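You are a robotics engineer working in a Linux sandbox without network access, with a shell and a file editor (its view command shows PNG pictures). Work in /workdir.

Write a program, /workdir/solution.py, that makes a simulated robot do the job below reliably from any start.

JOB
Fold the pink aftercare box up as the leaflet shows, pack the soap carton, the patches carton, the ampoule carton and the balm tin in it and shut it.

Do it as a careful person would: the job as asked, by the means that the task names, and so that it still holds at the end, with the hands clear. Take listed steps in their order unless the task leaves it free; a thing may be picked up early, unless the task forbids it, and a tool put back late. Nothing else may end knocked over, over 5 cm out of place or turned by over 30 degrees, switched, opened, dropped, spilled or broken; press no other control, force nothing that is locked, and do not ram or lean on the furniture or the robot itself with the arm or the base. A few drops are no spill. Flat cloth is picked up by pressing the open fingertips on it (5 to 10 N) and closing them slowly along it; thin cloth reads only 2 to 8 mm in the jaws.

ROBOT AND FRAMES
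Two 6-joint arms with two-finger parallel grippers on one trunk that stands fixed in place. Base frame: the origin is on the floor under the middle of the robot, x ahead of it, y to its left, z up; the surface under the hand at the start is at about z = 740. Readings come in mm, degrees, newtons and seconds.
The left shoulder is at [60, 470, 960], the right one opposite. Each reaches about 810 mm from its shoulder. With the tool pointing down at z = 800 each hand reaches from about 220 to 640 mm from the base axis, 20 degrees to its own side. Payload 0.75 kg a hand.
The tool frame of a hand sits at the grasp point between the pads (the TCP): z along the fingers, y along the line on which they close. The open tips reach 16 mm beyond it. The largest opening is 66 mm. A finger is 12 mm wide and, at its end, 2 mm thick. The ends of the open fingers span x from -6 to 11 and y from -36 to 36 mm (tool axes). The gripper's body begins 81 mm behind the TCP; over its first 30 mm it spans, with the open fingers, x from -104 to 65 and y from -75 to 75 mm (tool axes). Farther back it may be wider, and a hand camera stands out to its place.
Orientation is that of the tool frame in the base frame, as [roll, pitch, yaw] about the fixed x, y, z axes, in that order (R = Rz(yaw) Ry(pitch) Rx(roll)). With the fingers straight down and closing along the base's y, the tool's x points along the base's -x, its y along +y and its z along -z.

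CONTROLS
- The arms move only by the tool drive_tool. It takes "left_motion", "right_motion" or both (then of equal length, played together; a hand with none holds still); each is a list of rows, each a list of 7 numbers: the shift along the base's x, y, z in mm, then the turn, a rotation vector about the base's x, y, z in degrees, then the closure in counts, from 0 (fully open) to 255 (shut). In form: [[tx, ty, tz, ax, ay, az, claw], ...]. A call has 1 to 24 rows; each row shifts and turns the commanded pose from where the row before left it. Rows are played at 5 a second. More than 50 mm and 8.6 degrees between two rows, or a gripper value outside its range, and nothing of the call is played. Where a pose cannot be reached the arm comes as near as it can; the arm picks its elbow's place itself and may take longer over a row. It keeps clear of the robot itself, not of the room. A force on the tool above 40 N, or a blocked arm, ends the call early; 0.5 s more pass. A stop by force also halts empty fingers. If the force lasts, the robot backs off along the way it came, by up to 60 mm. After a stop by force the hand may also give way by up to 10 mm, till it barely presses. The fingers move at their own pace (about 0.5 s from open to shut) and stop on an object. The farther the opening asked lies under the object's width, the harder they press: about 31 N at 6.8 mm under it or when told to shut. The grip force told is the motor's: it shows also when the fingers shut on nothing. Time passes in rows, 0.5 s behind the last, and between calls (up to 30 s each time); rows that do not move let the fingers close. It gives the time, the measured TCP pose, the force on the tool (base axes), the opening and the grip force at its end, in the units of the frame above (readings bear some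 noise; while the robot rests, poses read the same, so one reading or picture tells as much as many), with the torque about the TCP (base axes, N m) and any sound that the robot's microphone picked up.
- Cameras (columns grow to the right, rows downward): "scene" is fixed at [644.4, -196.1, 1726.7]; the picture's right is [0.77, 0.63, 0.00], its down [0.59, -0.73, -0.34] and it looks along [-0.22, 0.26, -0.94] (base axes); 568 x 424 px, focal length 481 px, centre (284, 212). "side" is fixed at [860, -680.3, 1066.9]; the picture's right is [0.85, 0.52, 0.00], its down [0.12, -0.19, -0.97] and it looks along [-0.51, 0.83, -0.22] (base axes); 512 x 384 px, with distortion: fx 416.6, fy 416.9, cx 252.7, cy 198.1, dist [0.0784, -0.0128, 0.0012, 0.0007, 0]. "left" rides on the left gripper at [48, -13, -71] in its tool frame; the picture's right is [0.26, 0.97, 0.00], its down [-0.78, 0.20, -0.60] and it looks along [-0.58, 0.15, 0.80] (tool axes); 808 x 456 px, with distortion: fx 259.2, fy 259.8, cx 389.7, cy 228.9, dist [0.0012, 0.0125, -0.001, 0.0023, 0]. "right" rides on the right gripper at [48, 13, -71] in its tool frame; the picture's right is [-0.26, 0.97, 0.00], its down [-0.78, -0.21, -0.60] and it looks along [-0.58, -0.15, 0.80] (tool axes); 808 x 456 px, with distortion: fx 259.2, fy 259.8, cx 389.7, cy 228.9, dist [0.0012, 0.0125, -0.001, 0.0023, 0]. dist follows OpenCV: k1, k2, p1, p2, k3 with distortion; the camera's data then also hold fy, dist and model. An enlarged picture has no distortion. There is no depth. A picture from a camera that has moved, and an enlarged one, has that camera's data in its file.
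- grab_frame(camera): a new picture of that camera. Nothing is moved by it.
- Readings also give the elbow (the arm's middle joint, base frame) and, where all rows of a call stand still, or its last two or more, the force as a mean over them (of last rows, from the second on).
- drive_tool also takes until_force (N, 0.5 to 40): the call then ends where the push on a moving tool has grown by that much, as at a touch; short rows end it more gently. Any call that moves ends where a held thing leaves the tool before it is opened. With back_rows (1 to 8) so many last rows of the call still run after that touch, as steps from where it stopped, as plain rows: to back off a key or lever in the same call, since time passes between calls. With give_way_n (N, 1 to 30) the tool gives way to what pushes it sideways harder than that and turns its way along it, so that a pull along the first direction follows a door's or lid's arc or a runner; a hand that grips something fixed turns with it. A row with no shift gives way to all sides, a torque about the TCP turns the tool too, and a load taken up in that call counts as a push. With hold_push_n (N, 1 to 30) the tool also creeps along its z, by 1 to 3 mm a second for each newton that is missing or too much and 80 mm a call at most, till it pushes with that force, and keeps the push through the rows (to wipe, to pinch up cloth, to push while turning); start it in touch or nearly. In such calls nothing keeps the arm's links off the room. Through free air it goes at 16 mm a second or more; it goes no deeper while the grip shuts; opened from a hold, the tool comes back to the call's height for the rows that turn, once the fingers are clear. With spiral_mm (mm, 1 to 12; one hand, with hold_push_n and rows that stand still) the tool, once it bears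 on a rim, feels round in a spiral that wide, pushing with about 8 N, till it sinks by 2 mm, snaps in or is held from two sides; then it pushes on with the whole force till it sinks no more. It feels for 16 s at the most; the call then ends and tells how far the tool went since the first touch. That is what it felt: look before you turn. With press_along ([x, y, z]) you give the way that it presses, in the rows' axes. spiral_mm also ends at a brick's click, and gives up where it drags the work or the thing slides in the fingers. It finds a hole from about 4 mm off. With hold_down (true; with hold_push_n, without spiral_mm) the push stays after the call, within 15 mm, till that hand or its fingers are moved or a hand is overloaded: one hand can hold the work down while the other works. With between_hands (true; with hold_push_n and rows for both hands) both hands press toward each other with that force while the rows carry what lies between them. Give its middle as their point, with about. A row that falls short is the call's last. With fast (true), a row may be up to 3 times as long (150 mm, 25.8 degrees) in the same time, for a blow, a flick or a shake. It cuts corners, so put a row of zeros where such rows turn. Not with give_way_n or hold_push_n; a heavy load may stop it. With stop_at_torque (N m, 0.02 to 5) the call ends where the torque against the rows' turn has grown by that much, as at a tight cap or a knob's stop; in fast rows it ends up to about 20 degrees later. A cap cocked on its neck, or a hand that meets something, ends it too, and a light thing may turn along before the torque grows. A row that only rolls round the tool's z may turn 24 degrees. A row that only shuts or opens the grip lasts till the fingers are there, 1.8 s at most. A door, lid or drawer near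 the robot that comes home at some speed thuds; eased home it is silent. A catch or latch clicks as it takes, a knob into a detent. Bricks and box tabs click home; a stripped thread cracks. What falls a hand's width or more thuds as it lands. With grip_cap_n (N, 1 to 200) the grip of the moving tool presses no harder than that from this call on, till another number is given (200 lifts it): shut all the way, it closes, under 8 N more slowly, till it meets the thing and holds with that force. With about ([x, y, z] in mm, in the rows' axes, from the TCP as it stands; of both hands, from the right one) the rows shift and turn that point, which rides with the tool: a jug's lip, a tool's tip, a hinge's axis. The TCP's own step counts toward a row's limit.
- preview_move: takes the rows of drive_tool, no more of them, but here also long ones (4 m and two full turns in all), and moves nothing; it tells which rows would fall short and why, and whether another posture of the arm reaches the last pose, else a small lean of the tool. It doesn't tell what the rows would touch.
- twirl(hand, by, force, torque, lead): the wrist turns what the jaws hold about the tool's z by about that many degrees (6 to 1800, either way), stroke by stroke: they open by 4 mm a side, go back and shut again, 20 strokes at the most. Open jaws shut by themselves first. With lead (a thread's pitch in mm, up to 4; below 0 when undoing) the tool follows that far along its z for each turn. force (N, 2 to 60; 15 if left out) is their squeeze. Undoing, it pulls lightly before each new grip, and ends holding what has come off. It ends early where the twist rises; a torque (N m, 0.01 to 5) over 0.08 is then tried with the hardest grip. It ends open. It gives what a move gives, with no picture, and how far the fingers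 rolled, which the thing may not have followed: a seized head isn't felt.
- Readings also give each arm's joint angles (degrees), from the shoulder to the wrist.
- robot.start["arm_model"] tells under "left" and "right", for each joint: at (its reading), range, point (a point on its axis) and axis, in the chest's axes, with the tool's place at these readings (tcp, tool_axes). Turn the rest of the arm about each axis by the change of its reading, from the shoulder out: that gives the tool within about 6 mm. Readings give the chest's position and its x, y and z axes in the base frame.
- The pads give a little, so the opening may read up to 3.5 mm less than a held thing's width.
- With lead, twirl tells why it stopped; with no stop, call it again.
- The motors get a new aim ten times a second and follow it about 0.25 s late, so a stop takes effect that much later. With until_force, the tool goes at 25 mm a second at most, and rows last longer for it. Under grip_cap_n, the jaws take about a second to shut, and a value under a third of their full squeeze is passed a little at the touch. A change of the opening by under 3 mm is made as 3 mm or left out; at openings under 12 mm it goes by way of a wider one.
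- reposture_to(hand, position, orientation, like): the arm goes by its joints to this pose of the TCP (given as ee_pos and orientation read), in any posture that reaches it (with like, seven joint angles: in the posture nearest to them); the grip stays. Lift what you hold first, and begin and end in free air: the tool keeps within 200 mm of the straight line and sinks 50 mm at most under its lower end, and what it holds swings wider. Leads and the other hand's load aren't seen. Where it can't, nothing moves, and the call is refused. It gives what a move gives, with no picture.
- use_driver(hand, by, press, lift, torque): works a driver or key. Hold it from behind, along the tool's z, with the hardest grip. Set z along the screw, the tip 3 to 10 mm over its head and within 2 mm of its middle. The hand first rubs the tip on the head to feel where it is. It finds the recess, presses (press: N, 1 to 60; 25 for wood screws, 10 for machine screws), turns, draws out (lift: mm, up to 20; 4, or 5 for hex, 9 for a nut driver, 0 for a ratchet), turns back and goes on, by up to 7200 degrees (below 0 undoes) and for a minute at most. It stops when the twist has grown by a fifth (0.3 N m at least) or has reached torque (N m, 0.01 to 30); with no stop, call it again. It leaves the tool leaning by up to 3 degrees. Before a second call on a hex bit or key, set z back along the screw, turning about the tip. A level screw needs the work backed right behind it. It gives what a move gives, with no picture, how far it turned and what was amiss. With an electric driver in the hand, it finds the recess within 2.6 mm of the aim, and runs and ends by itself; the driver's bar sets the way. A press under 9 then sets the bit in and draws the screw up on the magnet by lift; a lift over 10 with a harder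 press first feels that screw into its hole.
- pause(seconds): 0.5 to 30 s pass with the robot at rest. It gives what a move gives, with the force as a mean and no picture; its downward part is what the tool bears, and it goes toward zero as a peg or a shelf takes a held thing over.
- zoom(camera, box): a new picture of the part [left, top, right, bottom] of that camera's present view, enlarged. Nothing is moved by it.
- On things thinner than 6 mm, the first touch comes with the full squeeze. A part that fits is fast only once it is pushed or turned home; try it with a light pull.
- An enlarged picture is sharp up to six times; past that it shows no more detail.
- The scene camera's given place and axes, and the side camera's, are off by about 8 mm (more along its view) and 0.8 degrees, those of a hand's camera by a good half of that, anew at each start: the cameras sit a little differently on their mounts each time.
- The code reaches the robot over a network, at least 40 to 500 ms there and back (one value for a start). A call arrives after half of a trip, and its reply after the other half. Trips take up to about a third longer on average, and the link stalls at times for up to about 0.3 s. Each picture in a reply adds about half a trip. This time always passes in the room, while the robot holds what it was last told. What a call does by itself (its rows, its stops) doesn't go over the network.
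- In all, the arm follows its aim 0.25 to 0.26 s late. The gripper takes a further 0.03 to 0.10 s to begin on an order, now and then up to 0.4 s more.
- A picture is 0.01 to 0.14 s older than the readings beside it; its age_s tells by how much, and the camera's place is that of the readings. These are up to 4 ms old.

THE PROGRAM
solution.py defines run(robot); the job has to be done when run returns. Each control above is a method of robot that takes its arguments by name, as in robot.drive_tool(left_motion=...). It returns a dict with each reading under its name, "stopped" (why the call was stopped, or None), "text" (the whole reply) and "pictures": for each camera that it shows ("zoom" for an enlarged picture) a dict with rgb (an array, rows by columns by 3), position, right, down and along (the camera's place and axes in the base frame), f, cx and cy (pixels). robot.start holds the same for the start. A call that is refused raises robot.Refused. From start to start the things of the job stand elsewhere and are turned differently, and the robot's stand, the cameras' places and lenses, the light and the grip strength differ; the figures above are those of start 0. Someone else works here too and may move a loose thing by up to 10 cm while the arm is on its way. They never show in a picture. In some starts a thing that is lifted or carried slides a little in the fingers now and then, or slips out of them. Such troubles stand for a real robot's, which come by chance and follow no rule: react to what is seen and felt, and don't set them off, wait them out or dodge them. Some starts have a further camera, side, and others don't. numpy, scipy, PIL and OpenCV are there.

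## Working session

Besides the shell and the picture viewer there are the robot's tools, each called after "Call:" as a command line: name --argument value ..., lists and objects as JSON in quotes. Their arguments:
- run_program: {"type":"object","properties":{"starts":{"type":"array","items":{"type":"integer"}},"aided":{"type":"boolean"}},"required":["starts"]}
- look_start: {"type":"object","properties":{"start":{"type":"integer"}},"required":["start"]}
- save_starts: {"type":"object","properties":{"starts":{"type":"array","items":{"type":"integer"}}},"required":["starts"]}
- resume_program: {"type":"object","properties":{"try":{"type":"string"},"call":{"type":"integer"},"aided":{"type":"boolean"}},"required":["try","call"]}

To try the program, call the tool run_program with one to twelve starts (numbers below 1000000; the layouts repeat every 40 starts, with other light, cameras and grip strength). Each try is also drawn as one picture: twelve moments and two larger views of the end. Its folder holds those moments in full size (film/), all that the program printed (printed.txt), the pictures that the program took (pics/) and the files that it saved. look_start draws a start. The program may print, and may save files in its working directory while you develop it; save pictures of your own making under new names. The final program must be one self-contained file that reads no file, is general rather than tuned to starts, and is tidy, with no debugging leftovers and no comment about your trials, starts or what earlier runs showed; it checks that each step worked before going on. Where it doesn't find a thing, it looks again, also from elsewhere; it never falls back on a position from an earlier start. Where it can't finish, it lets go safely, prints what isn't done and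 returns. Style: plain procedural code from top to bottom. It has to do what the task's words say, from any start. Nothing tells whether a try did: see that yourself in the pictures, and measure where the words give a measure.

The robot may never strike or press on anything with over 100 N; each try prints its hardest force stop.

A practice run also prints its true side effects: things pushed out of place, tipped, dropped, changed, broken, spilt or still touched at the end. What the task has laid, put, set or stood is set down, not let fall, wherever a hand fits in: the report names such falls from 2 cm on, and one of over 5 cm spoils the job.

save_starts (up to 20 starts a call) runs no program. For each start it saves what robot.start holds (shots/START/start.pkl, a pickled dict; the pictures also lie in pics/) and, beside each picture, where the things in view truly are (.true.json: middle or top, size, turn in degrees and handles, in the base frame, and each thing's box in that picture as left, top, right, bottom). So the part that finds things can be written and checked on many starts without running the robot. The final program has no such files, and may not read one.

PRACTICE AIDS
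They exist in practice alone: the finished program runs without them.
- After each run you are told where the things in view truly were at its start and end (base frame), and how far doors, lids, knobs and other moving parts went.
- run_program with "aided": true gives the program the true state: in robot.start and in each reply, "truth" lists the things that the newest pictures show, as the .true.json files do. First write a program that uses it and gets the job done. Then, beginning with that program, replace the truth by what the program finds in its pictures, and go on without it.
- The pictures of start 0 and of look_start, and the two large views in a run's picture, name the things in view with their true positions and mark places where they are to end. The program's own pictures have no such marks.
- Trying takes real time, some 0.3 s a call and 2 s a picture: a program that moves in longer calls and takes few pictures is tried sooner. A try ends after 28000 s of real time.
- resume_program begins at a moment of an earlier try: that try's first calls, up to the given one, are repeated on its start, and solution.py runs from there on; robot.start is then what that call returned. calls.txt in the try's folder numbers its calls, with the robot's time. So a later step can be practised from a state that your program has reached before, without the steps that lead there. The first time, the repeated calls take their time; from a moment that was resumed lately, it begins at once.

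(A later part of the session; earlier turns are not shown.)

```bash
cd /workdir && cat prog/d_looking.py prog/e_flat.py
```

```text
# ---------------------------------------------------------------- looking with the hands

# The finger on the tool's +y side, with y counted from half the opening: three straight stretches
# of its outline as the hand's camera sees it (both ends, and the way out), and its bulk.
FINGER_OUTLINE = [((9.2, 2.5, 14), (13.2, 11.1, -6), (1, 0.3, 0.3)),
                  ((6.9, -0.5, 16), (1.1, -0.5, 16), (0, -1, 0.3)),
                  ((-1.9, -0.2, 13), (-16.7, 3.8, -29), (-0.5, -1, 0))]
FINGER_BULK = np.array([(8.8, -0.5, 16), (-0.8, -0.5, 16), (8.8, 1.6, 16), (18, 22, -30), (-17, 4, -30),
                        (-23, 5.5, -47), (-23, 26, -47), (24, 26, -47)])


def hand_view(hand):
    """A new picture from this hand's camera, with the fingers taken out of it."""
    picture = state['robot'].grab_frame(camera=hand)['pictures'][hand]
    p, R = chain(arms[hand]['model'], true_joints(hand))[:2]
    R_mount, t_mount = arms[hand]['mount']
    view = make_view(picture, R @ R_mount, p + R @ t_mount)
    mask = np.zeros(view['open'].shape, np.uint8)
    for finger in (1, -1):
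        points = (FINGER_BULK + (0, reading(hand, 'gripper_width') / 2, 0)) * (1, finger, 1)
        pixels = to_pixels(view, (points - t_mount) @ R_mount)[0]
        cv2.fillConvexPoly(mask, cv2.convexHull(np.round(pixels).astype(np.int32)), 1)
    hide(view, mask)
    view['clear'] = 1.0 - cv2.dilate(mask, np.ones((5, 5), np.uint8))
    return view


def fit_mount(hand, view):
    """Finds how the camera sits on the hand from the outline of the open fingers."""
    points, along, outward = [], [], []
    for finger in (1, -1):
        for a, b, out in FINGER_OUTLINE:
            line = (np.linspace(a, b, 11) + (0, OPEN / 2, 0)) * (1, finger, 1)
            points += list(line)
            along += [unit(line[1] - line[0])] * len(line)
            outward += [np.multiply(out, (1, finger, 1))] * len(line)
    points, along, outward = np.array(points), np.array(along), np.array(outward)
    R0, t0 = arms[hand]['mount']
    normals = edge_normals(view, (points - t0) @ R0, along @ R0, outward @ R0)[2]
    shifts = np.mgrid[-16:17:2, -16:17:2, -16:17:2].reshape(3, -1).T
    pixels = to_pixels(view, (points - t0 - shifts[:, None]) @ R0)[0]
    light = np.log(view['light'] + 20)
    contrast = np.clip(sample(light, pixels + 4 * normals) - sample(light, pixels - 4 * normals), -1, 0.8)
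    change = np.r_[shifts[contrast.sum(1).argmax()], np.zeros(3)]
    stiffness = 1 / np.array([5, 5, 5, 0.3, 0.3, 0.3]) ** 2
    for reach in (7, 4, 3, 3):
        R, t = rotation(np.radians(change[3:])) @ R0, t0 + change[:3]
        pixels, _, normals = edge_normals(view, (points - t) @ R, along @ R, outward @ R)
        offset, rise = find_steps(-view['light'], np.ones_like(light), pixels, normals, reach)
        gradient = normal_gradient(view, (points - t) @ R, normals) @ R.T
        J = -np.c_[gradient, np.radians(np.cross(points - t, gradient))]
        step, _, miss = robust_step(J, offset, 1.0 * (rise > 25), reach, stiffness, change)
        change += step
    if np.mean((rise > 25) & (np.abs(miss) < 1)) < 0.8:
        return False
    arms[hand]['mount'] = rotation(np.radians(change[3:])) @ R0, t0 + change[:3]
    return True


def facing_pose(hand, target, distance, forward, sideways, roll):
    """The pose whose camera has this point in the clear, at that distance.

    The fingers lean away from the shoulder and to the left by these angles, and are rolled about their line.
    """
    outward = unit((target - SHOULDER[hand]) * (1, 1, 0))
    z = np.array([outward, np.cross(UP, outward), UP]).T @ lean(forward, sideways)
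    R = tool_axes(z, turned(UP, roll) @ -outward)
    eye = target - distance * R @ unit((-0.28, 0, 1))
    return Pose(eye - R @ (48, 0, -71), R, OPEN, np.zeros(6), 0)


def weigh_in(hand, fit, still):
    """Refines the estimate by one sighting of the box, which must lie flat on the table.

    still says that the box has not been touched since the last look. Returns whether the sighting made sense.
    """
    R, t = fit['box']
    if not still:
        forget(PLACE, (30, 30, 15))
    box = state['box'] if still else flat_frame(t[0], t[1], yaw_of(R))
    p, _, J, _ = chain(arms[hand]['model'], true_joints(hand))
    H = np.zeros((6, 27))
    H[:, OFFSETS[hand]] = H[:, NUDGES[hand]] = np.vstack([np.radians(J[:3] + np.cross(J[3:].T, t - p).T), J[3:]])
    H[[0, 1, 5], PLACE] = -np.eye(3)
    miss = np.r_[t - box[1], np.degrees(rotation_vector(R @ box[0].T))]
    axes = np.kron(np.eye(2), R)
    noise = 0.25 * axes @ fit['covariance'] @ axes.T + np.diag([0.1] * 3 + [0.005] * 3)
    trust = np.linalg.inv(H @ state['covariance'] @ H.T + noise)
    if miss @ trust @ miss > 60:
        return still and weigh_in(hand, fit, False)
    gain = state['covariance'] @ H.T @ trust
    state['estimate'][PLACE] = *box[1][:2], yaw_of(box[0])
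    state['estimate'] -= gain @ miss
    state['covariance'] -= gain @ H @ state['covariance']
    state['box'] = flat_frame(*state['estimate'][PLACE])
    return True


def creases_for(name, angle):
    """The creases' angles when a panel is folded this far. The inner wall hangs on two of them."""
    return {'wall top': 0.55 * angle, name: 0.45 * angle} if name == 'inner wall' else {name: angle}


def fold_of(name):
    return sum(state['angles'][crease] for crease in creases_for(name, 0))


def around(name, span):
    """Guesses at how far a panel is folded, this much to either side of what was last known."""
    angle = fold_of(name)
    return [creases_for(name, guess) for guess in np.arange(max(0, angle - span), angle + span + 1, 10)]


def see_box(view, guesses, shift, turn, sway):
    """Searches the view for the box, and fits it from each guess at its doubtful creases."""
    angles = state['angles']
    doubtful = [name for name in angles if any(name in guess for guess in guesses)]
    box = search_box(view, state['box'], angles, shift, turn, doubtful) if shift else state['box']
    spreads = {name: 2.0 if abs(angles[name]) > 3 else 0.7 for name in angles} | dict.fromkeys(doubtful, 6.0)
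    fits = [fit_box(view, box, angles | guess, spreads, sway) for guess in [{}, *guesses]]
    return max(fits, key=lambda fit: fit['score'])


def look(hand, guesses=(), still=False):
    """Finds the box and the doubtful creases with this hand's camera. Returns whether it did."""
    state['guesses'] = guesses or state['guesses']
    wait(0.5)
    view = hand_view(hand)
    sway = (3.0, 1.0) if state['calibrated'] else (12.0, 4.0)
    for shift, turn in ((12, 5), (0, 0), (125, 45)):
        fit = see_box(view, guesses, shift, turn, sway)
        if fit['found'] >= 30 and fit['share'] > 0.7 and fit['sure'] < 5 and weigh_in(hand, fit, still):
            state['angles'] = fit['angles']
            return True
    return False


# distance, forward lean, sideways lean and roll for looks from afar
FAR_VIEWS = {'left': [(340, 0, 0, -20), (260, 0, 30, -70), (340, 20, -30, -70), (280, 0, 15, 20), (300, 20, -30, -35)],
             'right': [(260, 20, 0, 35), (340, 35, 30, 35), (300, 30, -15, 0), (260, 35, 15, -20)]}


def far_views(hand):
    """Takes the hand to each of its views from afar that it can reach."""
    for view in FAR_VIEWS[hand]:
        target = state['box'][1] + state['box'][0] @ ((0, 30, 0) if hand == 'left' else (20, -20, 0))
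        target = facing_pose(hand, target, *view)
        if within_reach(hand, target):
            travel(hand, target)
            yield


def find_box(hand, guesses=()):
    """Looks for the box from afar, from one place after another."""
    rise(hand, 150)
    if not any(look(hand, guesses) for _ in far_views(hand)):
        raise Trouble('the box is not to be seen')


def box_shift(frame):
    """How far the box lies from this frame, in mm; a degree of turn counts as 2 mm."""
    return max(np.linalg.norm(state['box'][1] - frame[1]), 2 * abs(yaw_of(frame[0].T @ state['box'][0])))


def approach(hand, hover, guesses=(), still=False):
    """Takes the hand to hover(), a pose over the box, and looks, till the box lies where it was thought."""
    for _ in range(4):
        before = state['box']
        travel(hand, hover())
        if not look(hand, guesses, still):
            find_box(hand, guesses)
        elif box_shift(before) < 20:
            return
    raise Trouble('the box is not to be seen from near')


def calibrate():
    """Finds the blank, how each camera sits on its hand, and the offsets of the joints."""
    state.update(box=flat_frame(340, 125, -45), calibrated=False)
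    for hand in HANDS:
        mounted, seen = False, 0
        for _ in far_views(hand):
            wait(0.5)
            mounted = mounted or fit_mount(hand, hand_view(hand))
            seen += mounted and look(hand, still=seen > 0 or hand == 'right')
        park(hand)
        if seen < 2:
            raise Trouble(f'the {hand} camera does not find the blank')
        forget(OFFSETS[hand], np.zeros(6))
    state['calibrated'] = True


# ---------------------------------------------------------------- sliding the blank

def in_base(frame, point):
    return frame[1] + frame[0] @ point


def drag_forces(spots, goal, press):
    """The sideways force at each spot that overcomes the friction under the two pressed panels."""
    now = state['box']
    corners = np.array([(x, y, 0) for x in (-85, 85) for y in (-66, 66, 118, 240)], float)
    way = np.array([in_base(goal, corner) - in_base(now, corner) for corner in corners]) @ now[0]
    friction = 0.1 * press * way / (np.linalg.norm(way, axis=1)[:, None] + 1)
    lever = (spots['left'] - spots['right']) * (1, 1, 0)
    torque = np.cross(corners - (spots['left'] + spots['right']) / 2, friction).sum(0)[2]
    couple = torque * np.cross(UP, lever) / (lever @ lever)
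    return {'left': friction.sum(0) / 2 + couple, 'right': friction.sum(0) / 2 - couple}


def slide_blank(goal, press=11):
    """Both hands press on flat panels and drag the blank toward this frame."""
    now = state['box']
    near = [np.array(spot) for spot in ((40, -95, CARD), (40, -30, CARD), (55, 25, CARD))]
    if state['angles']['right front ear'] > 20:
        near = [np.array(spot) for spot in ((20, -10, CARD), (35, 30, CARD))]
    clear = [spot for spot in near if in_base(now, spot)[0] > 285 and in_base(goal, spot)[0] > 285]
    spots = {'left': np.array((-30, 200, CARD)), 'right': (clear or near[::-1])[0]}
    forces = drag_forces(spots, goal, press)

    def at(hand, frame, up=0, push=(0, 0, 0)):
        return reaching_pose(hand, in_base(frame, spots[hand]) + UP * up, push=frame[0] @ push)

    for hand in HANDS:
        rise(hand, 90)
    approach('left', lambda: at('left', state['box'], 130)._replace(width=OPEN))
    if box_shift(now) > 20:
        return
    now = state['box']
    travel('right', at('right', now, 90))
    go(**{hand: [at(hand, now, 80), at(hand, now, 12)] for hand in HANDS})
    go(25, **{hand: [at(hand, now), at(hand, now, push=-press * UP)] for hand in HANDS})
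    start, end = (np.r_[frame[1][:2], yaw_of(frame[0])] for frame in (now, goal))
    frames = [flat_frame(*place) for place in np.linspace(start, end, int(box_shift(goal) / 6) + 3)]
    play({hand: [command for frame in frames[:1] * 2 + frames + frames[-1:] * 2
                 for command in commands_for(hand, [at(hand, frame, push=forces[hand] - press * UP)], 200, rows=1)]
          for hand in HANDS})
    state['box'] = goal
    go(**{hand: [at(hand, goal, push=-4 * UP), at(hand, goal), at(hand, goal, 90)] for hand in HANDS})


def arrange(x, y, yaw, leeway=12):
    """Slides the blank till it lies about here."""
    goal = flat_frame(x, y, yaw)
    if box_shift(goal) < leeway:
        return
    for _ in range(6):
        slide_blank(goal)
        approach('left', lambda: reaching_pose('left', in_base(state['box'], (-30, 200, 130)), OPEN))
        if box_shift(goal) < min(leeway, 10):
            return park('right')
    raise Trouble('the blank does not slide into place')


# ---------------------------------------------------------------- folding a panel that lies flat

# How the left hand takes each panel: the point on its crease, the panel's length, which way the
# tool's x runs along the crease, the hand's lean along the crease, and how hard it presses.
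PINCHES = {'left side': ((-86.5, 35), 49.7, -1, 0, 21), 'right side': ((86.5, 0), 49.7, 1, 8, 26),
           'inner wall': ((0, -121.5), 51.5, -1, 0, 20), 'front wall': ((0, -66.5), 57.5, -1, 0, 20),
           'right wing': ((82.2, 194), 41.8, 1, 8, 26), 'left wing': ((-82.2, 194), 41.8, 1, 0, 21),
           'flap': ((0, 240.7), 43.2, 1, 0, 21)}


def pinch_axes(name):
    """The way out from the crease, the hand's axes when upright, and which finger is the inner one."""
    _, _, x_sign, along_lean, _ = PINCHES[name]
    outward = np.array([*PANELS[name][2], 0.0])
    R = tool_axes(-UP, x_sign * np.cross(UP, outward))
    return outward, R @ turned((0, 1, 0), along_lean), -int(np.sign(R[:, 1] @ outward))


def pinch_pose(name, inset, tilt, width, press=0, up=0, squeeze=0):
    """The inner fingertip stands this far inside the crease; the tilt about it raises the outer one."""
    outward, R, inner = pinch_axes(name)
    R = turned(CREASE_AXIS[name], tilt) @ R
    tip = np.array([*PINCHES[name][0], CARD + up]) - inset * outward
    return pose(tip, R[:, 2], R[:, 0], width, inner, -press * UP, squeeze)


def pinch_width(angle, tilt, inset, length):
    """The opening at which the outer finger just touches the panel."""
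    edge = np.array([length * cosd(angle) + 1.2 * sind(angle) + inset, length * sind(angle) - 1.2 * cosd(angle) - 1.3])
    height = edge @ (-sind(tilt), cosd(tilt))
    width = edge @ (cosd(tilt), sind(tilt)) - 0.105 * height
    if height > 0:
        width = max(width, (inset * sind(angle) + 1.2 + 1.3 * cosd(angle)) / sind(angle - tilt))
    return width


def level_tilt(name, inset, width):
    """Feels the tilt at which the inner tip stands on the card and the outer one on the table."""
    inner = pinch_axes(name)[2]
    go(left=[pinch_pose(name, inset - out, 3, width, up=up) for up, out in ((70, 9), (40, 9), (8, 0))])
    go(20, left=[pinch_pose(name, inset, 3, width, press) for press in (0, 12)])
    on_card = tip_now('left', inner)[2]
    lag = tip_now('left', -inner)[2] - on_card - width * sind(3)
    go(20, left=[pinch_pose(name, inset, -2.3, width, 12), pinch_pose(name, inset, -7, width, 12, up=5.3)])
    on_table = tip_now('left', -inner)[2]
    lag += on_table - tip_now('left', inner)[2] + width * sind(7)
    return np.degrees((on_table - on_card - lag / 2) / width) - 0.5


def end_pinch(name, inset, tilt):
    aim = arms['left']['aim']
    go(40, left=[aim._replace(load=aim.load / 2), pinch_pose(name, inset, tilt, OPEN, 8),
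                 pinch_pose(name, inset, tilt, OPEN, up=8), pinch_pose(name, inset, 5, OPEN, up=8)])
    go(left=pinch_pose(name, inset, 3, OPEN, up=80))
    resync('left')


def catch_edge(name, inset):
    """Holds the blank down with one tip, and lifts the flat panel by its cut edge with the other."""
    _, length, _, _, press = PINCHES[name]
    span = length + inset
    width = min(65, span + 6)
    tilt = level_tilt(name, inset, width) + 0.4
    go(20, left=pinch_pose(name, inset, tilt, width, press))
    go(100, cap=8, left=[pinch_pose(name, inset, tilt + more, span, press, squeeze=SHUT)
                         for more in (0, 0, *np.linspace(0, 3.5, 7))])
    go(100, left=pinch_pose(name, inset, 48, span - 3, 16, squeeze=SHUT))
    if reading('left', 'gripper_width') > span - 20:
        wait(4)
    caught = reading('left', 'gripper_width') > span - 20
    end_pinch(name, inset, 48)
    state['angles'].update(creases_for(name, 26.0 if caught else 4.0))
    return caught


def stroke_plan(angle, goal, inset, length):
    """Panel angle, hand tilt and opening along a stroke that keeps the outer finger under the panel."""
    height = length * sind(angle - 2) - inset * sind(2)
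    top = min(44, np.degrees(np.arcsin(min(1, 0.65 * length / inset))))
    touch = inset * sind(top)
    plan = []
    for now in np.linspace(angle, goal, int(max(0, goal - angle) / 9) + 2):
        least = max(min(height, 22), height - 0.6 * (now - angle))
        tilt = max([2] + [tilt for tilt in np.arange(2, top, 0.5)
                          if length * sind(now - tilt) - inset * sind(tilt) >= least or now - tilt > 90])
        if now > 90 + top:
            tilt = min(tilt, 1 + np.degrees(np.arctan2(touch * sind(now) - 1.2 * cosd(now) - 1.3,
                                                       inset + touch * cosd(now) + 1.2 * sind(now))))
        plan.append((now, tilt, pinch_width(now, tilt, inset, length)))
    return plan


def bend_panel(name, inset, goal):
    """Holds the blank down with one tip, and bends the raised panel on by tilting and shutting the hand."""
    _, length, _, _, press = PINCHES[name]
    angle, felt = fold_of(name), inset
    go(80, left=[pinch_pose(name, inset, 4, OPEN, up=up) for up in (70, 8)])
    go(25, left=[pinch_pose(name, inset, 4, OPEN), pinch_pose(name, inset, 2, OPEN, press)])
    width = min(65, pinch_width(angle, 2, inset, length))
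    if angle < 50:
        go(35, cap=8, left=[pinch_pose(name, inset, 2, width, press, squeeze=8)] * 4)
        extra = reading('left', 'gripper_width') - width
        felt += extra if extra > -5.5 and angle < 40 else 0
    plan = stroke_plan(angle + 8 * (angle >= 40), goal, felt, length)
    while len(plan) > 1:
        part = [step for step in plan[1:] if step[2] > plan[0][2] - 9] or plan[1:2]
        squeeze = 5 if part[0][0] - part[0][1] < 52 else 1
        go(60, cap=8 if part[0][0] < 105 else 11,
           left=[pinch_pose(name, inset, tilt, width, press, squeeze=squeeze) for _, tilt, width in part])
        plan = plan[len(part):]
        reached, tilt, width = plan[0]
        if reading('left', 'gripper_width') > width + 4:
            go(60, left=pinch_pose(name, inset, tilt, reading('left', 'gripper_width'), press, squeeze=squeeze))
            break
    wait(5)
    end_pinch(name, inset, tilt)
    state['angles'].update(creases_for(name, max(angle, 0.6 * (reached - 3))))


def look_at_panel(name, span=40):
    """Takes the left hand over a panel, to where it shows against the table, and tells whether the box was in place."""
    before = state['box']
    approach('left', lambda: pinch_pose(name, 75, 3, OPEN, up=90), around(name, span))
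    return box_shift(before) < 12


def fold_flat(name, rest, place, inset=7):
    """Folds a panel up from the table till it stays at about this angle; place() puts the box right."""
    length = PINCHES[name][1]
    goal = rest / 0.6 + 3
    for _ in range(12):
        place()
        in_place = look_at_panel(name)
        angle = fold_of(name)
        if angle > rest - 5:
            return
        if not in_place:
            continue
        if angle < 12:
            catch_edge(name, inset)
        else:
            deep = min(0.72 * length if goal < 145 else length + 4, 58 - length * cosd(angle))
            bend_panel(name, deep, min(goal, 75 + 99.4 * deep / length))
    raise Trouble(f'the {name} does not stay up')


def fold_left_side():
    fold_flat('left side', 83, lambda: arrange(372, 165, -32, 16))


def fold_right_side():
    fold_flat('right side', 82, lambda: arrange(365, 158, -32, 22))
```

```bash
cd /workdir && cat prog/f_front.py prog/z_run.py exp/peekroll.py tools/dbg.py tools/build.py
```

```text
# ---------------------------------------------------------------- the ears

FRONT_PLACE = (369, 99, -31)   # where the box lies while its front is folded

# For each ear: its corner of the box, the hand that folds it, how that hand leans inward along x
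# and along y (at the start and at the end), the height of its tip and how far it bends the ear.
EARS = {'right front ear': ((1, -1), 'right', (4, -14), (8, 20), 14, 132),
        'left front ear': ((-1, -1), 'right', (-9, -14), (3, 20), 17, 132),
        'left back ear': ((-1, 1), 'left', (4, -14), (8, 27), 14, 138),
        'right back ear': ((1, 1), 'left', (4, -14), (8, 27), 14, 138)}


def ear_pose(name, angle, push=0, up=0):
    """The outer finger lies against the ear, low down and near its end."""
    (sx, sy), _, x_leans, y_leans, height, _ = EARS[name]
    z = lean(-sx * np.interp(angle, (60, 130), x_leans), -sy * np.interp(angle, (0, 70), y_leans))
    along = np.array([-sx * sind(angle), sy * cosd(angle), 0])
    normal = np.array([sx * cosd(angle), sy * sind(angle), 0])
    bulk = np.array([(side * (5 + 0.32 * back), -sx * y, -back) for back in (0, 30) for side in (-1, 1)
                     for y in (0.1 * back, 2 + 0.47 * back)]) @ tool_axes(z, (0, -1, 0)).T
    tip = np.array([sx * 88.5, sy * 63.3, height + up]) + 45 * along + (1.2 - (bulk @ normal).min()) * normal
    return pose(tip, z, (0, -1, 0), 30, -sx, -push * normal)


def fold_ear(name):
    """Swings an ear in till it stays across the box."""
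    (sx, sy), hand, _, _, _, goal = EARS[name]
    for _ in range(4):
        approach(hand, lambda: pose((sx * 55, sy * 65 - 25, 125), lean(0, -sy * 8), (0, -1, 0), OPEN), around(name, 50))
        angle = state['angles'][name]
        if angle > 70:
            return
        start = min(angle - 18, 50)
        go(**{hand: [ear_pose(name, start, up=70), ear_pose(name, start)]})
        go(40, **{hand: [ear_pose(name, now, np.interp(now - angle, (0, 20, 70), (0, 1, 2)))
                         for now in np.linspace(angle, goal, 9)]})
        wait(5)
        go(60, **{hand: [ear_pose(name, now) for now in (110, 90, 70, 55)] + [ear_pose(name, 55, up=70)]})
        resync(hand)
        state['angles'][name] = 70.0
    raise Trouble(f'the {name} does not stay in')


def pin(spot, z):
    """The left hand holds the floor down at this spot."""
    def at(up, press=0, width=0):
        return pose((*spot, CARD + 2 + up), z, (0, -1, 0), width, push=-press * UP)

    before = state['box']
    approach('left', lambda: at(110, width=OPEN))
    if box_shift(before) > 20:
        raise Trouble('the box has been moved')
    go(left=[at(95)] * 5 + [at(12)])
    go(25, left=[at(0), at(0, 14)])


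def unpin():
    go(left=arms['left']['aim']._replace(load=np.zeros(6)))
    rise('left', 95)


def fold_front_ears():
    arrange(*FRONT_PLACE, 12)
    pin((-5, 45), lean(10, -22))
    fold_ear('right front ear')
    fold_ear('left front ear')
    park('right')
    unpin()


# ---------------------------------------------------------------- the front wall

GRIP_X = np.array([8.0, 0, 0])   # the right hand works on the front wall a little right of its middle
FRONT = ('front wall', 'wall top', 'inner wall')


def slope(angle):
    """The direction that rises from the box's y axis by this angle."""
    return np.array([0, cosd(angle), sind(angle)])


def front_point(wall, total, r):
    """The point on the inner wall's outer face, r from its crease; total is the sum of the three creases."""
    return (GRIP_X + (0, -66.5, 1.2) + 51.2 * slope(180 - wall) + 6.8 * slope(180 - (wall + total) / 2)
            + r * slope(180 - total) + 1.2 * slope(270 - total))


def front_angles():
    return state['angles']['front wall'], sum(state['angles'][name] for name in FRONT)


def front_stage(creases, sides=76, ears=80):
    return dict(zip(FRONT, creases)) | {'left side': sides, 'right side': sides, 'left front ear': ears, 'right front ear': ears}


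# how the front may stand after it has been rolled: in its place, or sprung back
ROLLED_IN = front_stage((90, 84, 96), 89, 89)
FRONT_STAGES = [front_stage((wall, hook / 2, hook / 2)) for wall in (25, 38, 50) for hook in (65, 90, 115)] + [
    front_stage((65, 55, 65)), front_stage((78, 70, 90), 85, 85), ROLLED_IN]


def look_at_front(guesses=()):
    approach('right', lambda: pose((8, -115, 135), lean(0, 12), (-1, 0, 0), OPEN), guesses)


def wall_pose(height, down=0, width=9, squeeze=0):
    """The right hand's fingers stand on either side of the doubled front wall."""
    return pose(GRIP_X + (0, -63, height), lean(0, 2), (-1, 0, 0), width, push=-down * UP, squeeze=squeeze)


def roll_front():
    """The near finger raises the front wall and backs it, while the far one rolls the inner wall in over the ears."""
    def raising(wall):
        tip = GRIP_X + (0, -66.5, 1.2) + 45 * slope(180 - wall) + 1.2 * slope(270 - wall)
        return pose(tip, fingers, (-1, 0, 0), OPEN, -1, 2 * slope(90 - wall))

    def rolling(total, push=0):
        wall = np.interp(total, (158, 175, 205, 235, 255), (85, 80, 80, 85, 88))
        tilt = np.interp(total, (158, 180, 200, 225, 255), (35, 19, 11, 6, 2))
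        tip = front_point(wall, total, 39.5) + np.interp(total, (100, 180, 235), (0, 1, 2)) * slope(270 - total)
        width = ((tip - (0, -66.5, 1.2)) @ slope(90 - wall) + 1.2) / cosd(90 - wall - tilt)
        return pose(tip, lean(0, tilt), (-1, 0, 0), width, 1, push * slope(90 - total))

    start, fingers = front_angles(), lean(0, 35)
    corner, edge = front_point(*start, 0), front_point(*start, 48.5)
    astride = (corner + edge) / 2 + ((corner - edge) @ fingers / 2 + 18) * fingers
    state['guesses'] = FRONT_STAGES
    go(right=[pose(astride - back * fingers, fingers, (-1, 0, 0), OPEN) for back in (95, 50)])
    go(50, right=[pose(astride, fingers, (-1, 0, 0), OPEN)] + [raising(wall) for wall in np.linspace(start[0] - 8, 86, 7)])
    go(35, cap=12, right=[rolling(158)] * 4)
    insist('right', [rolling(total, 2) for total in (170, 182, 195, 210, 225, 240, 255)], 35, cap=12)
    go(30, cap=10, right=[wall_pose(15, 3, squeeze=SHUT)] * 8)


def press_tabs_home(clicks):
    """While the right hand pinches the doubled wall, the left presses on its ridge till this many clicks are heard."""
    def at(height, press=0):
        return pose((-68, -62.5, height), lean(21, -10), (0, -1, 0), push=-press * UP)

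    aside, pinch = pose((-110, 30, 115), lean(21, -10), (0, -1, 0)), wall_pose(15, 3, squeeze=SHUT)
    unpin()
    go(left=[aside, at(90), at(68)])
    for press in (22, 27, 31):
        go(25, left=[at(56), at(54, 5)])
        go(30, cap=28, right=[pinch] * 7)
        go(30, cap=10, right=[pinch] * 3)
        go(25, left=[at(54, share * press) for share in (0.4, 0.6, 0.8, 1) for _ in range(2)])
        wait(1)
        if state['clicks'] >= clicks:
            break
    go(30, cap=5, right=[pinch] * 3)
    wait(6)
    inside = pose(GRIP_X + (0, -43, 16), lean(0, 2), (-1, 0, 0), 40, 1)
    go(30, right=[wall_pose(15, squeeze=SHUT), inside, inside])
    wait(2)
    go(left=[at(56), at(90), aside])
    rise('right', 90)
    state['angles'].update(ROLLED_IN)


def fold_front():
    """Creases the inner wall to a hook, raises the front wall, and rolls the hook in till its tabs hold."""
    place = partial(arrange, *FRONT_PLACE, 20)
    for _ in range(4):
        wall, total = front_angles()
        if wall > 80 and total > 240:
            return
        if wall < 12:
            fold_flat('inner wall', 90, place, 5)
            fold_flat('front wall', 17, place, 2)
        arrange(*FRONT_PLACE, 16)
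        pin((-40, 55), lean(10, -25))
        look_at_front()
        clicks = state['clicks'] + 2
        roll_front()
        press_tabs_home(clicks)
        look_at_front(FRONT_STAGES)
    raise Trouble('the front wall does not hold')


# ---------------------------------------------------------------- the job

STEPS = [('find the blank', calibrate),
         ('fold the left side up', fold_left_side),
         ('fold the right side up', fold_right_side),
         ('fold the front ears in', fold_front_ears),
         ('roll the front wall in', fold_front),
         ('fold the back ears in', fold_back_ears),
         ('crease the wings', fold_wings),
         ('crease the flap', fold_flap),
         ('fold the back wall up', raise_back),
         ('find the items', find_items),
         *[(f'pack the {name}', partial(pack, name)) for name in ITEMS],
         ('shut the lid', shut_lid)]


def let_go():
    """Eases off both hands, puts a held item back where it was taken, and lifts the hands clear of the box."""
    for hand in HANDS:
        take_stock(hand)
    go(40, **{hand: [arms[hand]['aim']] * 3 for hand in HANDS})
    name = arms['right']['holds']
    if name:
        rise('right', 90)
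        travel('right', grip_pose(name, state['items'][name], 80))
        set_down(state['items'][name])
    for hand in ('right', 'left'):
        here = arms[hand]['aim']
        here = here._replace(width=min(OPEN, here.width + 20))
        go(40, **{hand: [here] * 5 + [here._replace(p=here.p - 55 * here.R[:, 2])]})
        rise(hand, 130)


def attempt(name, step):
    """Does one step; after trouble it lets go, finds the box anew and tries again."""
    for tries in range(4):
        try:
            if tries and state['calibrated']:
                park('right')
                find_box('left', state['guesses'])
            step()
            return True
        except (Trouble, state['robot'].Refused) as trouble:
            print(f'Could not {name}: {trouble}')
            try:
                let_go()
            except (Trouble, state['robot'].Refused):
                pass
    return False


def run(robot):
    start_up(robot)
    for number, (name, step) in enumerate(STEPS):
        if not attempt(name, step):
            print('Not done:', '; '.join(name for name, _ in STEPS[number:]))
            return
_go=go
def go(*a,**k):
    _go(*a,**k); f=sys._getframe(1)
    if f.f_code.co_name=='insist': f=f.f_back
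    if f.f_code.co_name=='roll_front': peek('roll',(0,-60,40),110)
# ---- dev harness
import pickle,sys,base64,zlib
DBG=dict(n=0,truth=[],looks=[]); FIRST,LAST,BLOB=0,99,{}; WATCH=True
SHORT={n:''.join(w[0] for w in n.split()) for n in NAMES[1:]}; SHORT.update(lid='lid',flap='fl')
def LOG(*a): print(*a,file=open('log.txt','a'))
def r1(v,k=1): return np.round(np.asarray(v,float),k).tolist()
def truth_of(T):
    out={}
    for t in T or []:
        n=t['name'].replace('pink aftercare box ','').replace('lid wing','wing').replace('lid flap','flap')
        if 'now' in t and n in SHORT: out[n]=t['now']
        elif t['name']=='pink aftercare box': out['box']=t
        elif t['name'].endswith(('carton','tin','board')): out[t['name'].split()[0]]=t
    return out
class Spy:
    def __init__(s,r): s.r=r; s.start=r.start; s.Refused=r.Refused
    def __getattr__(s,k):
        def f(**kw):
            DBG['n']+=1
            try: z=getattr(s.r,k)(**kw)
            except s.Refused as e: LOG('  REFUSED',DBG['n'],str(e)[:150]); raise
            if z.get('pictures'):
                DBG['truth']=truth_of(z.get('truth')); DBG['pic']=DBG['n']
                if 'heard' in z.get('text',''): LOG('  HEARD in picture',DBG['n'])
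            else:
                o=[l[:130] for l in z.get('text','').split('\n') if l and not l.startswith(('clock','left_','right_','chest','truth','left joints','right joints')) and 'left the tool' not in l]
                o=[l for l in o if not l.startswith('stops so far')]
                if o: LOG('  TEXT',DBG['n'],o[:2])
                if 'box' in state and 'aim' in arms.get('right',{}):
                    state['readings']=z; f=sys._getframe(1)
                    while f.f_code.co_name in('go','play','wait','set_command','resync','insist','go'): f=f.f_back
                    hs=[h for h in HANDS if h+'_motion' in kw] or HANDS
                    _print(DBG['n'],f.f_code.co_name,'STOP'*bool(z['stopped']),*[f"{h[0]} {r1(tip_now(h))} off {r1((chain(arms[h]['model'],true_joints(h))[0]-arms[h]['aim'].p)@state['box'][0])} F {r1(reading(h,'wrist_force')@state['box'][0],0)} w {reading(h,'gripper_width')}/{arms[h]['aim'].width:.0f} g {reading(h,'grip_force')}" for h in hs],file=open('trace.txt','a'))
            return z
        return f
def peek(tag='',zoom=None,size=150):
    """truth from the fixed cameras, and maybe a close side picture"""
    if not WATCH or DBG.get('dry'): return
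    T={}
    for cam in ('side',) if 'side' in DBG['cams'] else ('scene',):
        sd=DBG['cams'][cam]; d=in_base(state['box'],np.array(zoom or (0,40,30),float))-sd['position']; D=d@sd['along']; u=sd['f']*(d@sd['right'])/D+sd['cx']; v=sd['f']*(d@sd['down'])/D+sd['cy']; w=(size if zoom else 260)*sd['f']/D
        state['robot'].zoom(camera=cam,box=[max(0,int(u-w)),max(0,int(v-w*.75)),min(sd['size'][1],int(u+w)),min(sd['size'][0],int(v+w*.75))]); T.update(DBG['truth'])
    b=T.get('box'); LOG('   ~',tag,DBG['n'],' '.join(f'{SHORT[k]}{v:.0f}' for k,v in T.items() if k in SHORT and abs(v)>2),b and r1(b['centre'][:2]+[b['yaw'],b['tilt']],0))
_see_box,_look,_hand_view=see_box,look,hand_view
def see_box(view,doubt,*a):
    fit=DBG['fit']=_see_box(view,doubt,*a); DBG['searches']+=1; return fit
def look(hand,doubt=(),still=False):
    rec=dict(hand=hand,doubt=doubt,box=state['box'],angles=dict(state['angles']),estimate=state['estimate'].copy(),mount=arms[hand]['mount'],model=arms[hand]['model'],calibrated=state['calibrated'],covariance=state['covariance'].copy(),still=still)
    DBG['searches']=0; ok=_look(hand,doubt,still); fit=DBG['fit']; T=DBG['truth']; b=T.get('box')
    rec.update(n=DBG['pic'],truth=T,ok=ok,readings={k:v for k,v in state['readings'].items() if k.startswith(hand)}); DBG['looks'].append(rec); pickle.dump(DBG['looks'],open('looks.pkl','wb'))
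    f=sys._getframe(1)
    while f.f_code.co_name in('approach','<genexpr>','<lambda>','wrapped','look_at_panel','look_at_front','look_at_lid'): f=f.f_back
    A=fit['angles']; show=[k for k in A if any(k in g for g in doubt) or abs(A[k]-T.get(k,A[k]))>5]
    if rec['calibrated'] or not ok: LOG(' look',DBG['pic'],f.f_code.co_name,hand[0],'' if ok else 'FAILED',['','','direct','wide'][DBG['searches']],f"{fit['found']}/{fit['share']:.2f}/{fit['sure']:.1f}",r1([*state['box'][1][:2],yaw_of(state['box'][0])],0),
        'err',b and r1([*(state['box'][1][:2]-b['centre'][:2]),yaw_of(state['box'][0])-b['yaw']],0),'nudge',r1(abs(state['estimate'][NUDGES[hand]]).max()),' '.join(f"{SHORT[k]}={A[k]:.0f}({T.get(k,np.nan):.0f})" for k in show))
    return ok
def logged(name,after=None):
    g=globals()[name]
    def wrapped(*a,**k):
        r=g(*a,**k); LOG('  ',name,DBG['n'],*[r1(x) if isinstance(x,float) else x for x in a if isinstance(x,(str,int,float))],'->',r1(r) if isinstance(r,float) else r if isinstance(r,(bool,int)) else '',after(*a) if after else ''); return r
    globals()[name]=wrapped
_fit_item,_look_for=fit_item,look_for; DBG['items']=[]
def fit_item(view,name,near,span):
    r=_fit_item(view,name,near,span)
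    if span>6: DBG['ifit']=r
    return r
def look_for(name,near,span):
    ok=_look_for(name,near,span); p,m,most,col=DBG['ifit']; T=DBG['truth']; t=T.get(name.split()[0]); f=sys._getframe(1)
    while f.f_code.co_name in('still_there','<genexpr>','wrapped'): f=f.f_back
    DBG['items'].append(dict(tag=f.f_code.co_name+' '+name,name=name,near=near,span=span,n=DBG['pic'],truth=T,box=state['box'],angles=dict(state['angles']),estimate=state['estimate'].copy(),mount=arms['right']['mount'],model=arms['right']['model'],readings={k:x for k,x in state['readings'].items() if k.startswith('right')})); pickle.dump(DBG['items'],open('items.pkl','wb'))
    LOG(' item',DBG['pic'],f.f_code.co_name,name[:4],'' if ok else 'FAILED',f'{m:.0f}/{most:.0f}/{col:.0f}','in box',r1((p[:3]-UP*ITEMS[name].size[2]/2-state['box'][1])@state['box'][0],0),'err',t and r1([*(p[:3]-t['centre']),(p[5]-t['yaw']+90)%180-90 if name!=TIN else 0],0),t and t['tilt'] or '')
    return ok
for n_ in ('pick_up','rake','move_aside','swing_lid_over','tuck_flap','catch_edge','bend_panel','slide_blank','roll_front','press_tabs_home','lift_lid','push_lid_up'): logged(n_)
_wait=wait
def wait(s):
    _wait(s)
    if s>=2: peek(sys._getframe(1).f_code.co_name)
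_print=print
def print(*a,**k):
    if 'file' in k: return _print(*a,**k)
    LOG('PRINT',DBG['n'],*a); _print(*a)
def mark(k):
    pickle.dump((k,DBG['n'],DBG['cams'],{a:b for a,b in state.items() if a not in('robot','readings')},{h:{a:(tuple(b) if a=='aim' else b) for a,b in arms[h].items()} for h in HANDS},{a:b for a,b in state['readings'].items() if a!='pictures'}),open(f'st_{k}.pkl','wb'))
def run(robot):
    robot=Spy(robot); first=FIRST
    if BLOB:
        first,DBG['n'],DBG['cams'],s,a,r=pickle.loads(zlib.decompress(base64.b64decode(BLOB[min(BLOB,key=lambda k:np.abs(np.array(k)-np.r_[robot.start['left_ee_pos'],robot.start['right_ee_pos']]).sum())]))); state.update({'guesses':(),**s},robot=robot,readings=r); arms.update(a)
        for h in HANDS: arms[h]['aim']=Pose(*arms[h]['aim']); arms[h].setdefault('last',(*arms[h]['sent'],0))
    else:
        DBG['cams']={c:{**{k:v for k,v in p.items() if k!='rgb'},'size':p['rgb'].shape} for c,p in robot.start['pictures'].items()}; start_up(robot)
    for k,(name,step) in list(enumerate(STEPS))[first:LAST+1]:
        LOG('STEP',k,name,'call',DBG['n'],'t',round(state['readings']['clock'])); mark(k)
        if not attempt(name,step): LOG('GAVE UP'); return
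        if k==0: LOG('  offsets',r1(state['estimate'][:12]))
    LOG('END call',DBG['n'],'t',round(state['readings']['clock'])); mark(k+1); peek('end')
# usage: build.py [final] [last=N] [from=runs/X/st_K.pkl] [nowatch] [extra.py ...] -> solution.py
import sys,glob,zlib,base64,pickle
src=''.join(open(f).read() for f in sorted(glob.glob('/workdir/prog/[a-z]_*.py'))); A=sys.argv[1:]
if 'final' not in A:
    src+='\n'+open('/workdir/tools/dbg.py').read()
    for a in A:
        if a.startswith('last='): src+='LAST=%s\n'%a[5:]
        elif a=='nowatch': src+='WATCH=False\n'
        elif a.startswith('from='): b=open(a[5:],'rb').read(); s=pickle.loads(b); src+='BLOB[%r]=%r\n'%(tuple(s[5]['left_ee_pos']+s[5]['right_ee_pos']),base64.b64encode(zlib.compress(b))); print(a,'resume at call',s[1])
        else: src+=open(a).read()
open('/workdir/solution.py','w').write(src)
```

Call:
resume_program --try "059_start12" --call 278 --aided true

```text
start 12: the program ran to its end; ended at 1045 s after 289 calls; force stops 0; side effects: none; picture: runs/061_start12/film.png
truly, at the start (base frame, mm): pink aftercare box middle [319.0, 168.0, 741.0], turned -21.0 degrees; soap carton middle [472.0, -82.0, 758.0], turned -58.0 degrees; pink aftercare box inside top [320.0, 170.0, 743.0], turned -21.0 degrees; patches carton middle [619.0, -107.0, 757.0], turned -58.0 degrees; ampoule carton middle [565.0, -23.0, 757.0], turned -58.0 degrees; balm tin middle [526.0, -166.0, 757.0], turned -58.0 degrees; pink aftercare box front wall middle [287.0, 82.0, 741.0], turned to -0.0 degrees (shut 90.0, open 0.0); pink aftercare box wall top middle [276.0, 55.0, 741.0], turned to -0.0 degrees (shut 90.0, open 0.0); pink aftercare box right side middle [424.0, 129.0, 741.0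], turned to -0.0 degrees (shut 90.0, open 0.0); pink aftercare box right front ear middle [391.0, 42.0, 741.0], turned to -0.0 degrees (shut 90.0, open 0.0); pink aftercare box inner wall middle [266.0, 28.0, 741.0], turned to -0.0 degrees (shut 90.0, open 0.0); pink aftercare box back wall middle [352.0, 254.0, 741.0], turned to -0.0 degrees (shut 90.0, open 0.0); pink aftercare box left side middle [214.0, 207.0, 741.0], turned to -0.0 degrees (shut 90.0, open 0.0); pink aftercare box left front ear middle [182.0, 121.0, 741.0], turned to -0.0 degrees (shut 90.0, open 0.0); pink aftercare box right back ear middle [456.0, 214.0, 741.0], turned to 0.0 degrees (shut 90.0, open 0.0); pink aftercare box left back ear middle [246.0, 293.0, 741.0], turned to 0.0 degrees (shut 90.0, open 0.0)
truly, at the end (base frame, mm): pink aftercare box middle [359.0, 107.0, 742.0], turned -30.0 degrees; soap carton middle [472.0, -82.0, 758.0], turned -58.0 degrees; pink aftercare box inside top [360.0, 108.0, 743.0], turned -30.0 degrees; patches carton middle [619.0, -107.0, 757.0], turned -58.0 degrees; ampoule carton middle [565.0, -23.0, 757.0], turned -58.0 degrees; balm tin middle [526.0, -166.0, 757.0], turned -58.0 degrees; pink aftercare box inner wall middle [316.0, 32.0, 803.0], turned to 1.0 degrees (shut 90.0, open 0.0); pink aftercare box wall top middle [309.0, 18.0, 779.0], turned to 80.5 degrees (shut 90.0, open 0.0); pink aftercare box left back ear middle [325.0, 232.0, 766.0], turned to 0.0 degrees (shut 90.0, open 0.0); pink aftercare box right front ear middle [381.0, 15.0, 773.0], turned to 79.7 degrees (shut 90.0, open 0.0); pink aftercare box front wall middle [317.0, 32.0, 759.0], turned to 42.7 degrees (shut 90.0, open 0.0); pink aftercare box left front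 ear middle [270.0, 80.0, 773.0], turned to 80.1 degrees (shut 90.0, open 0.0); pink aftercare box back wall middle [405.0, 187.0, 742.0], turned to 0.0 degrees (shut 90.0, open 0.0); pink aftercare box left side middle [279.0, 153.0, 766.0], turned to 76.4 degrees (shut 90.0, open 0.0); pink aftercare box right side middle [440.0, 60.0, 766.0], turned to 76.8 degrees (shut 90.0, open 0.0); pink aftercare box lid middle [449.0, 262.0, 742.0], turned to -0.0 degrees (shut 90.0, open 0.0)
truly, parts that move: pink aftercare box front wall turns from 90 (shut) to 0 (open) degrees: -0 at the start, -1.2 to 81.6 on the way, 42.7 at the end; pink aftercare box wall top turns from 90 (shut) to 0 (open) degrees: -0 at the start, -0 to 142.5 on the way, 80.5 at the end; pink aftercare box right side turns from 90 (shut) to 0 (open) degrees: -0 at the start, -0 to 90.3 on the way, 76.8 at the end; pink aftercare box right front ear turns from 90 (shut) to 0 (open) degrees: -0 at the start, -0 to 107.3 on the way, 79.7 at the end; pink aftercare box inner wall turns from 90 (shut) to 0 (open) degrees: -0 at the start, -7 to 16.8 on the way, 1 at the end; pink aftercare box back wall turns from 90 (shut) to 0 (open) degrees: -0 at the start, -0.1 to 0.5 on the way, 0 at the end; pink aftercare box left side turns from 90 (shut) to 0 (open) degrees: -0 at the start, -0 to 90.3 on the way, 76.4 at the end; pink aftercare box left front ear turns from 90 (shut) to 0 (open) degrees: -0 at the start, -0 to 108.2 on the way, 80.1 at the end
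Could not roll the front wall in: the right hand meets resistance
Could not roll the front wall in: the right hand meets resistance
Could not roll the front wall in: the right hand meets resistance
Could not roll the front wall in: the right hand meets resistance
```

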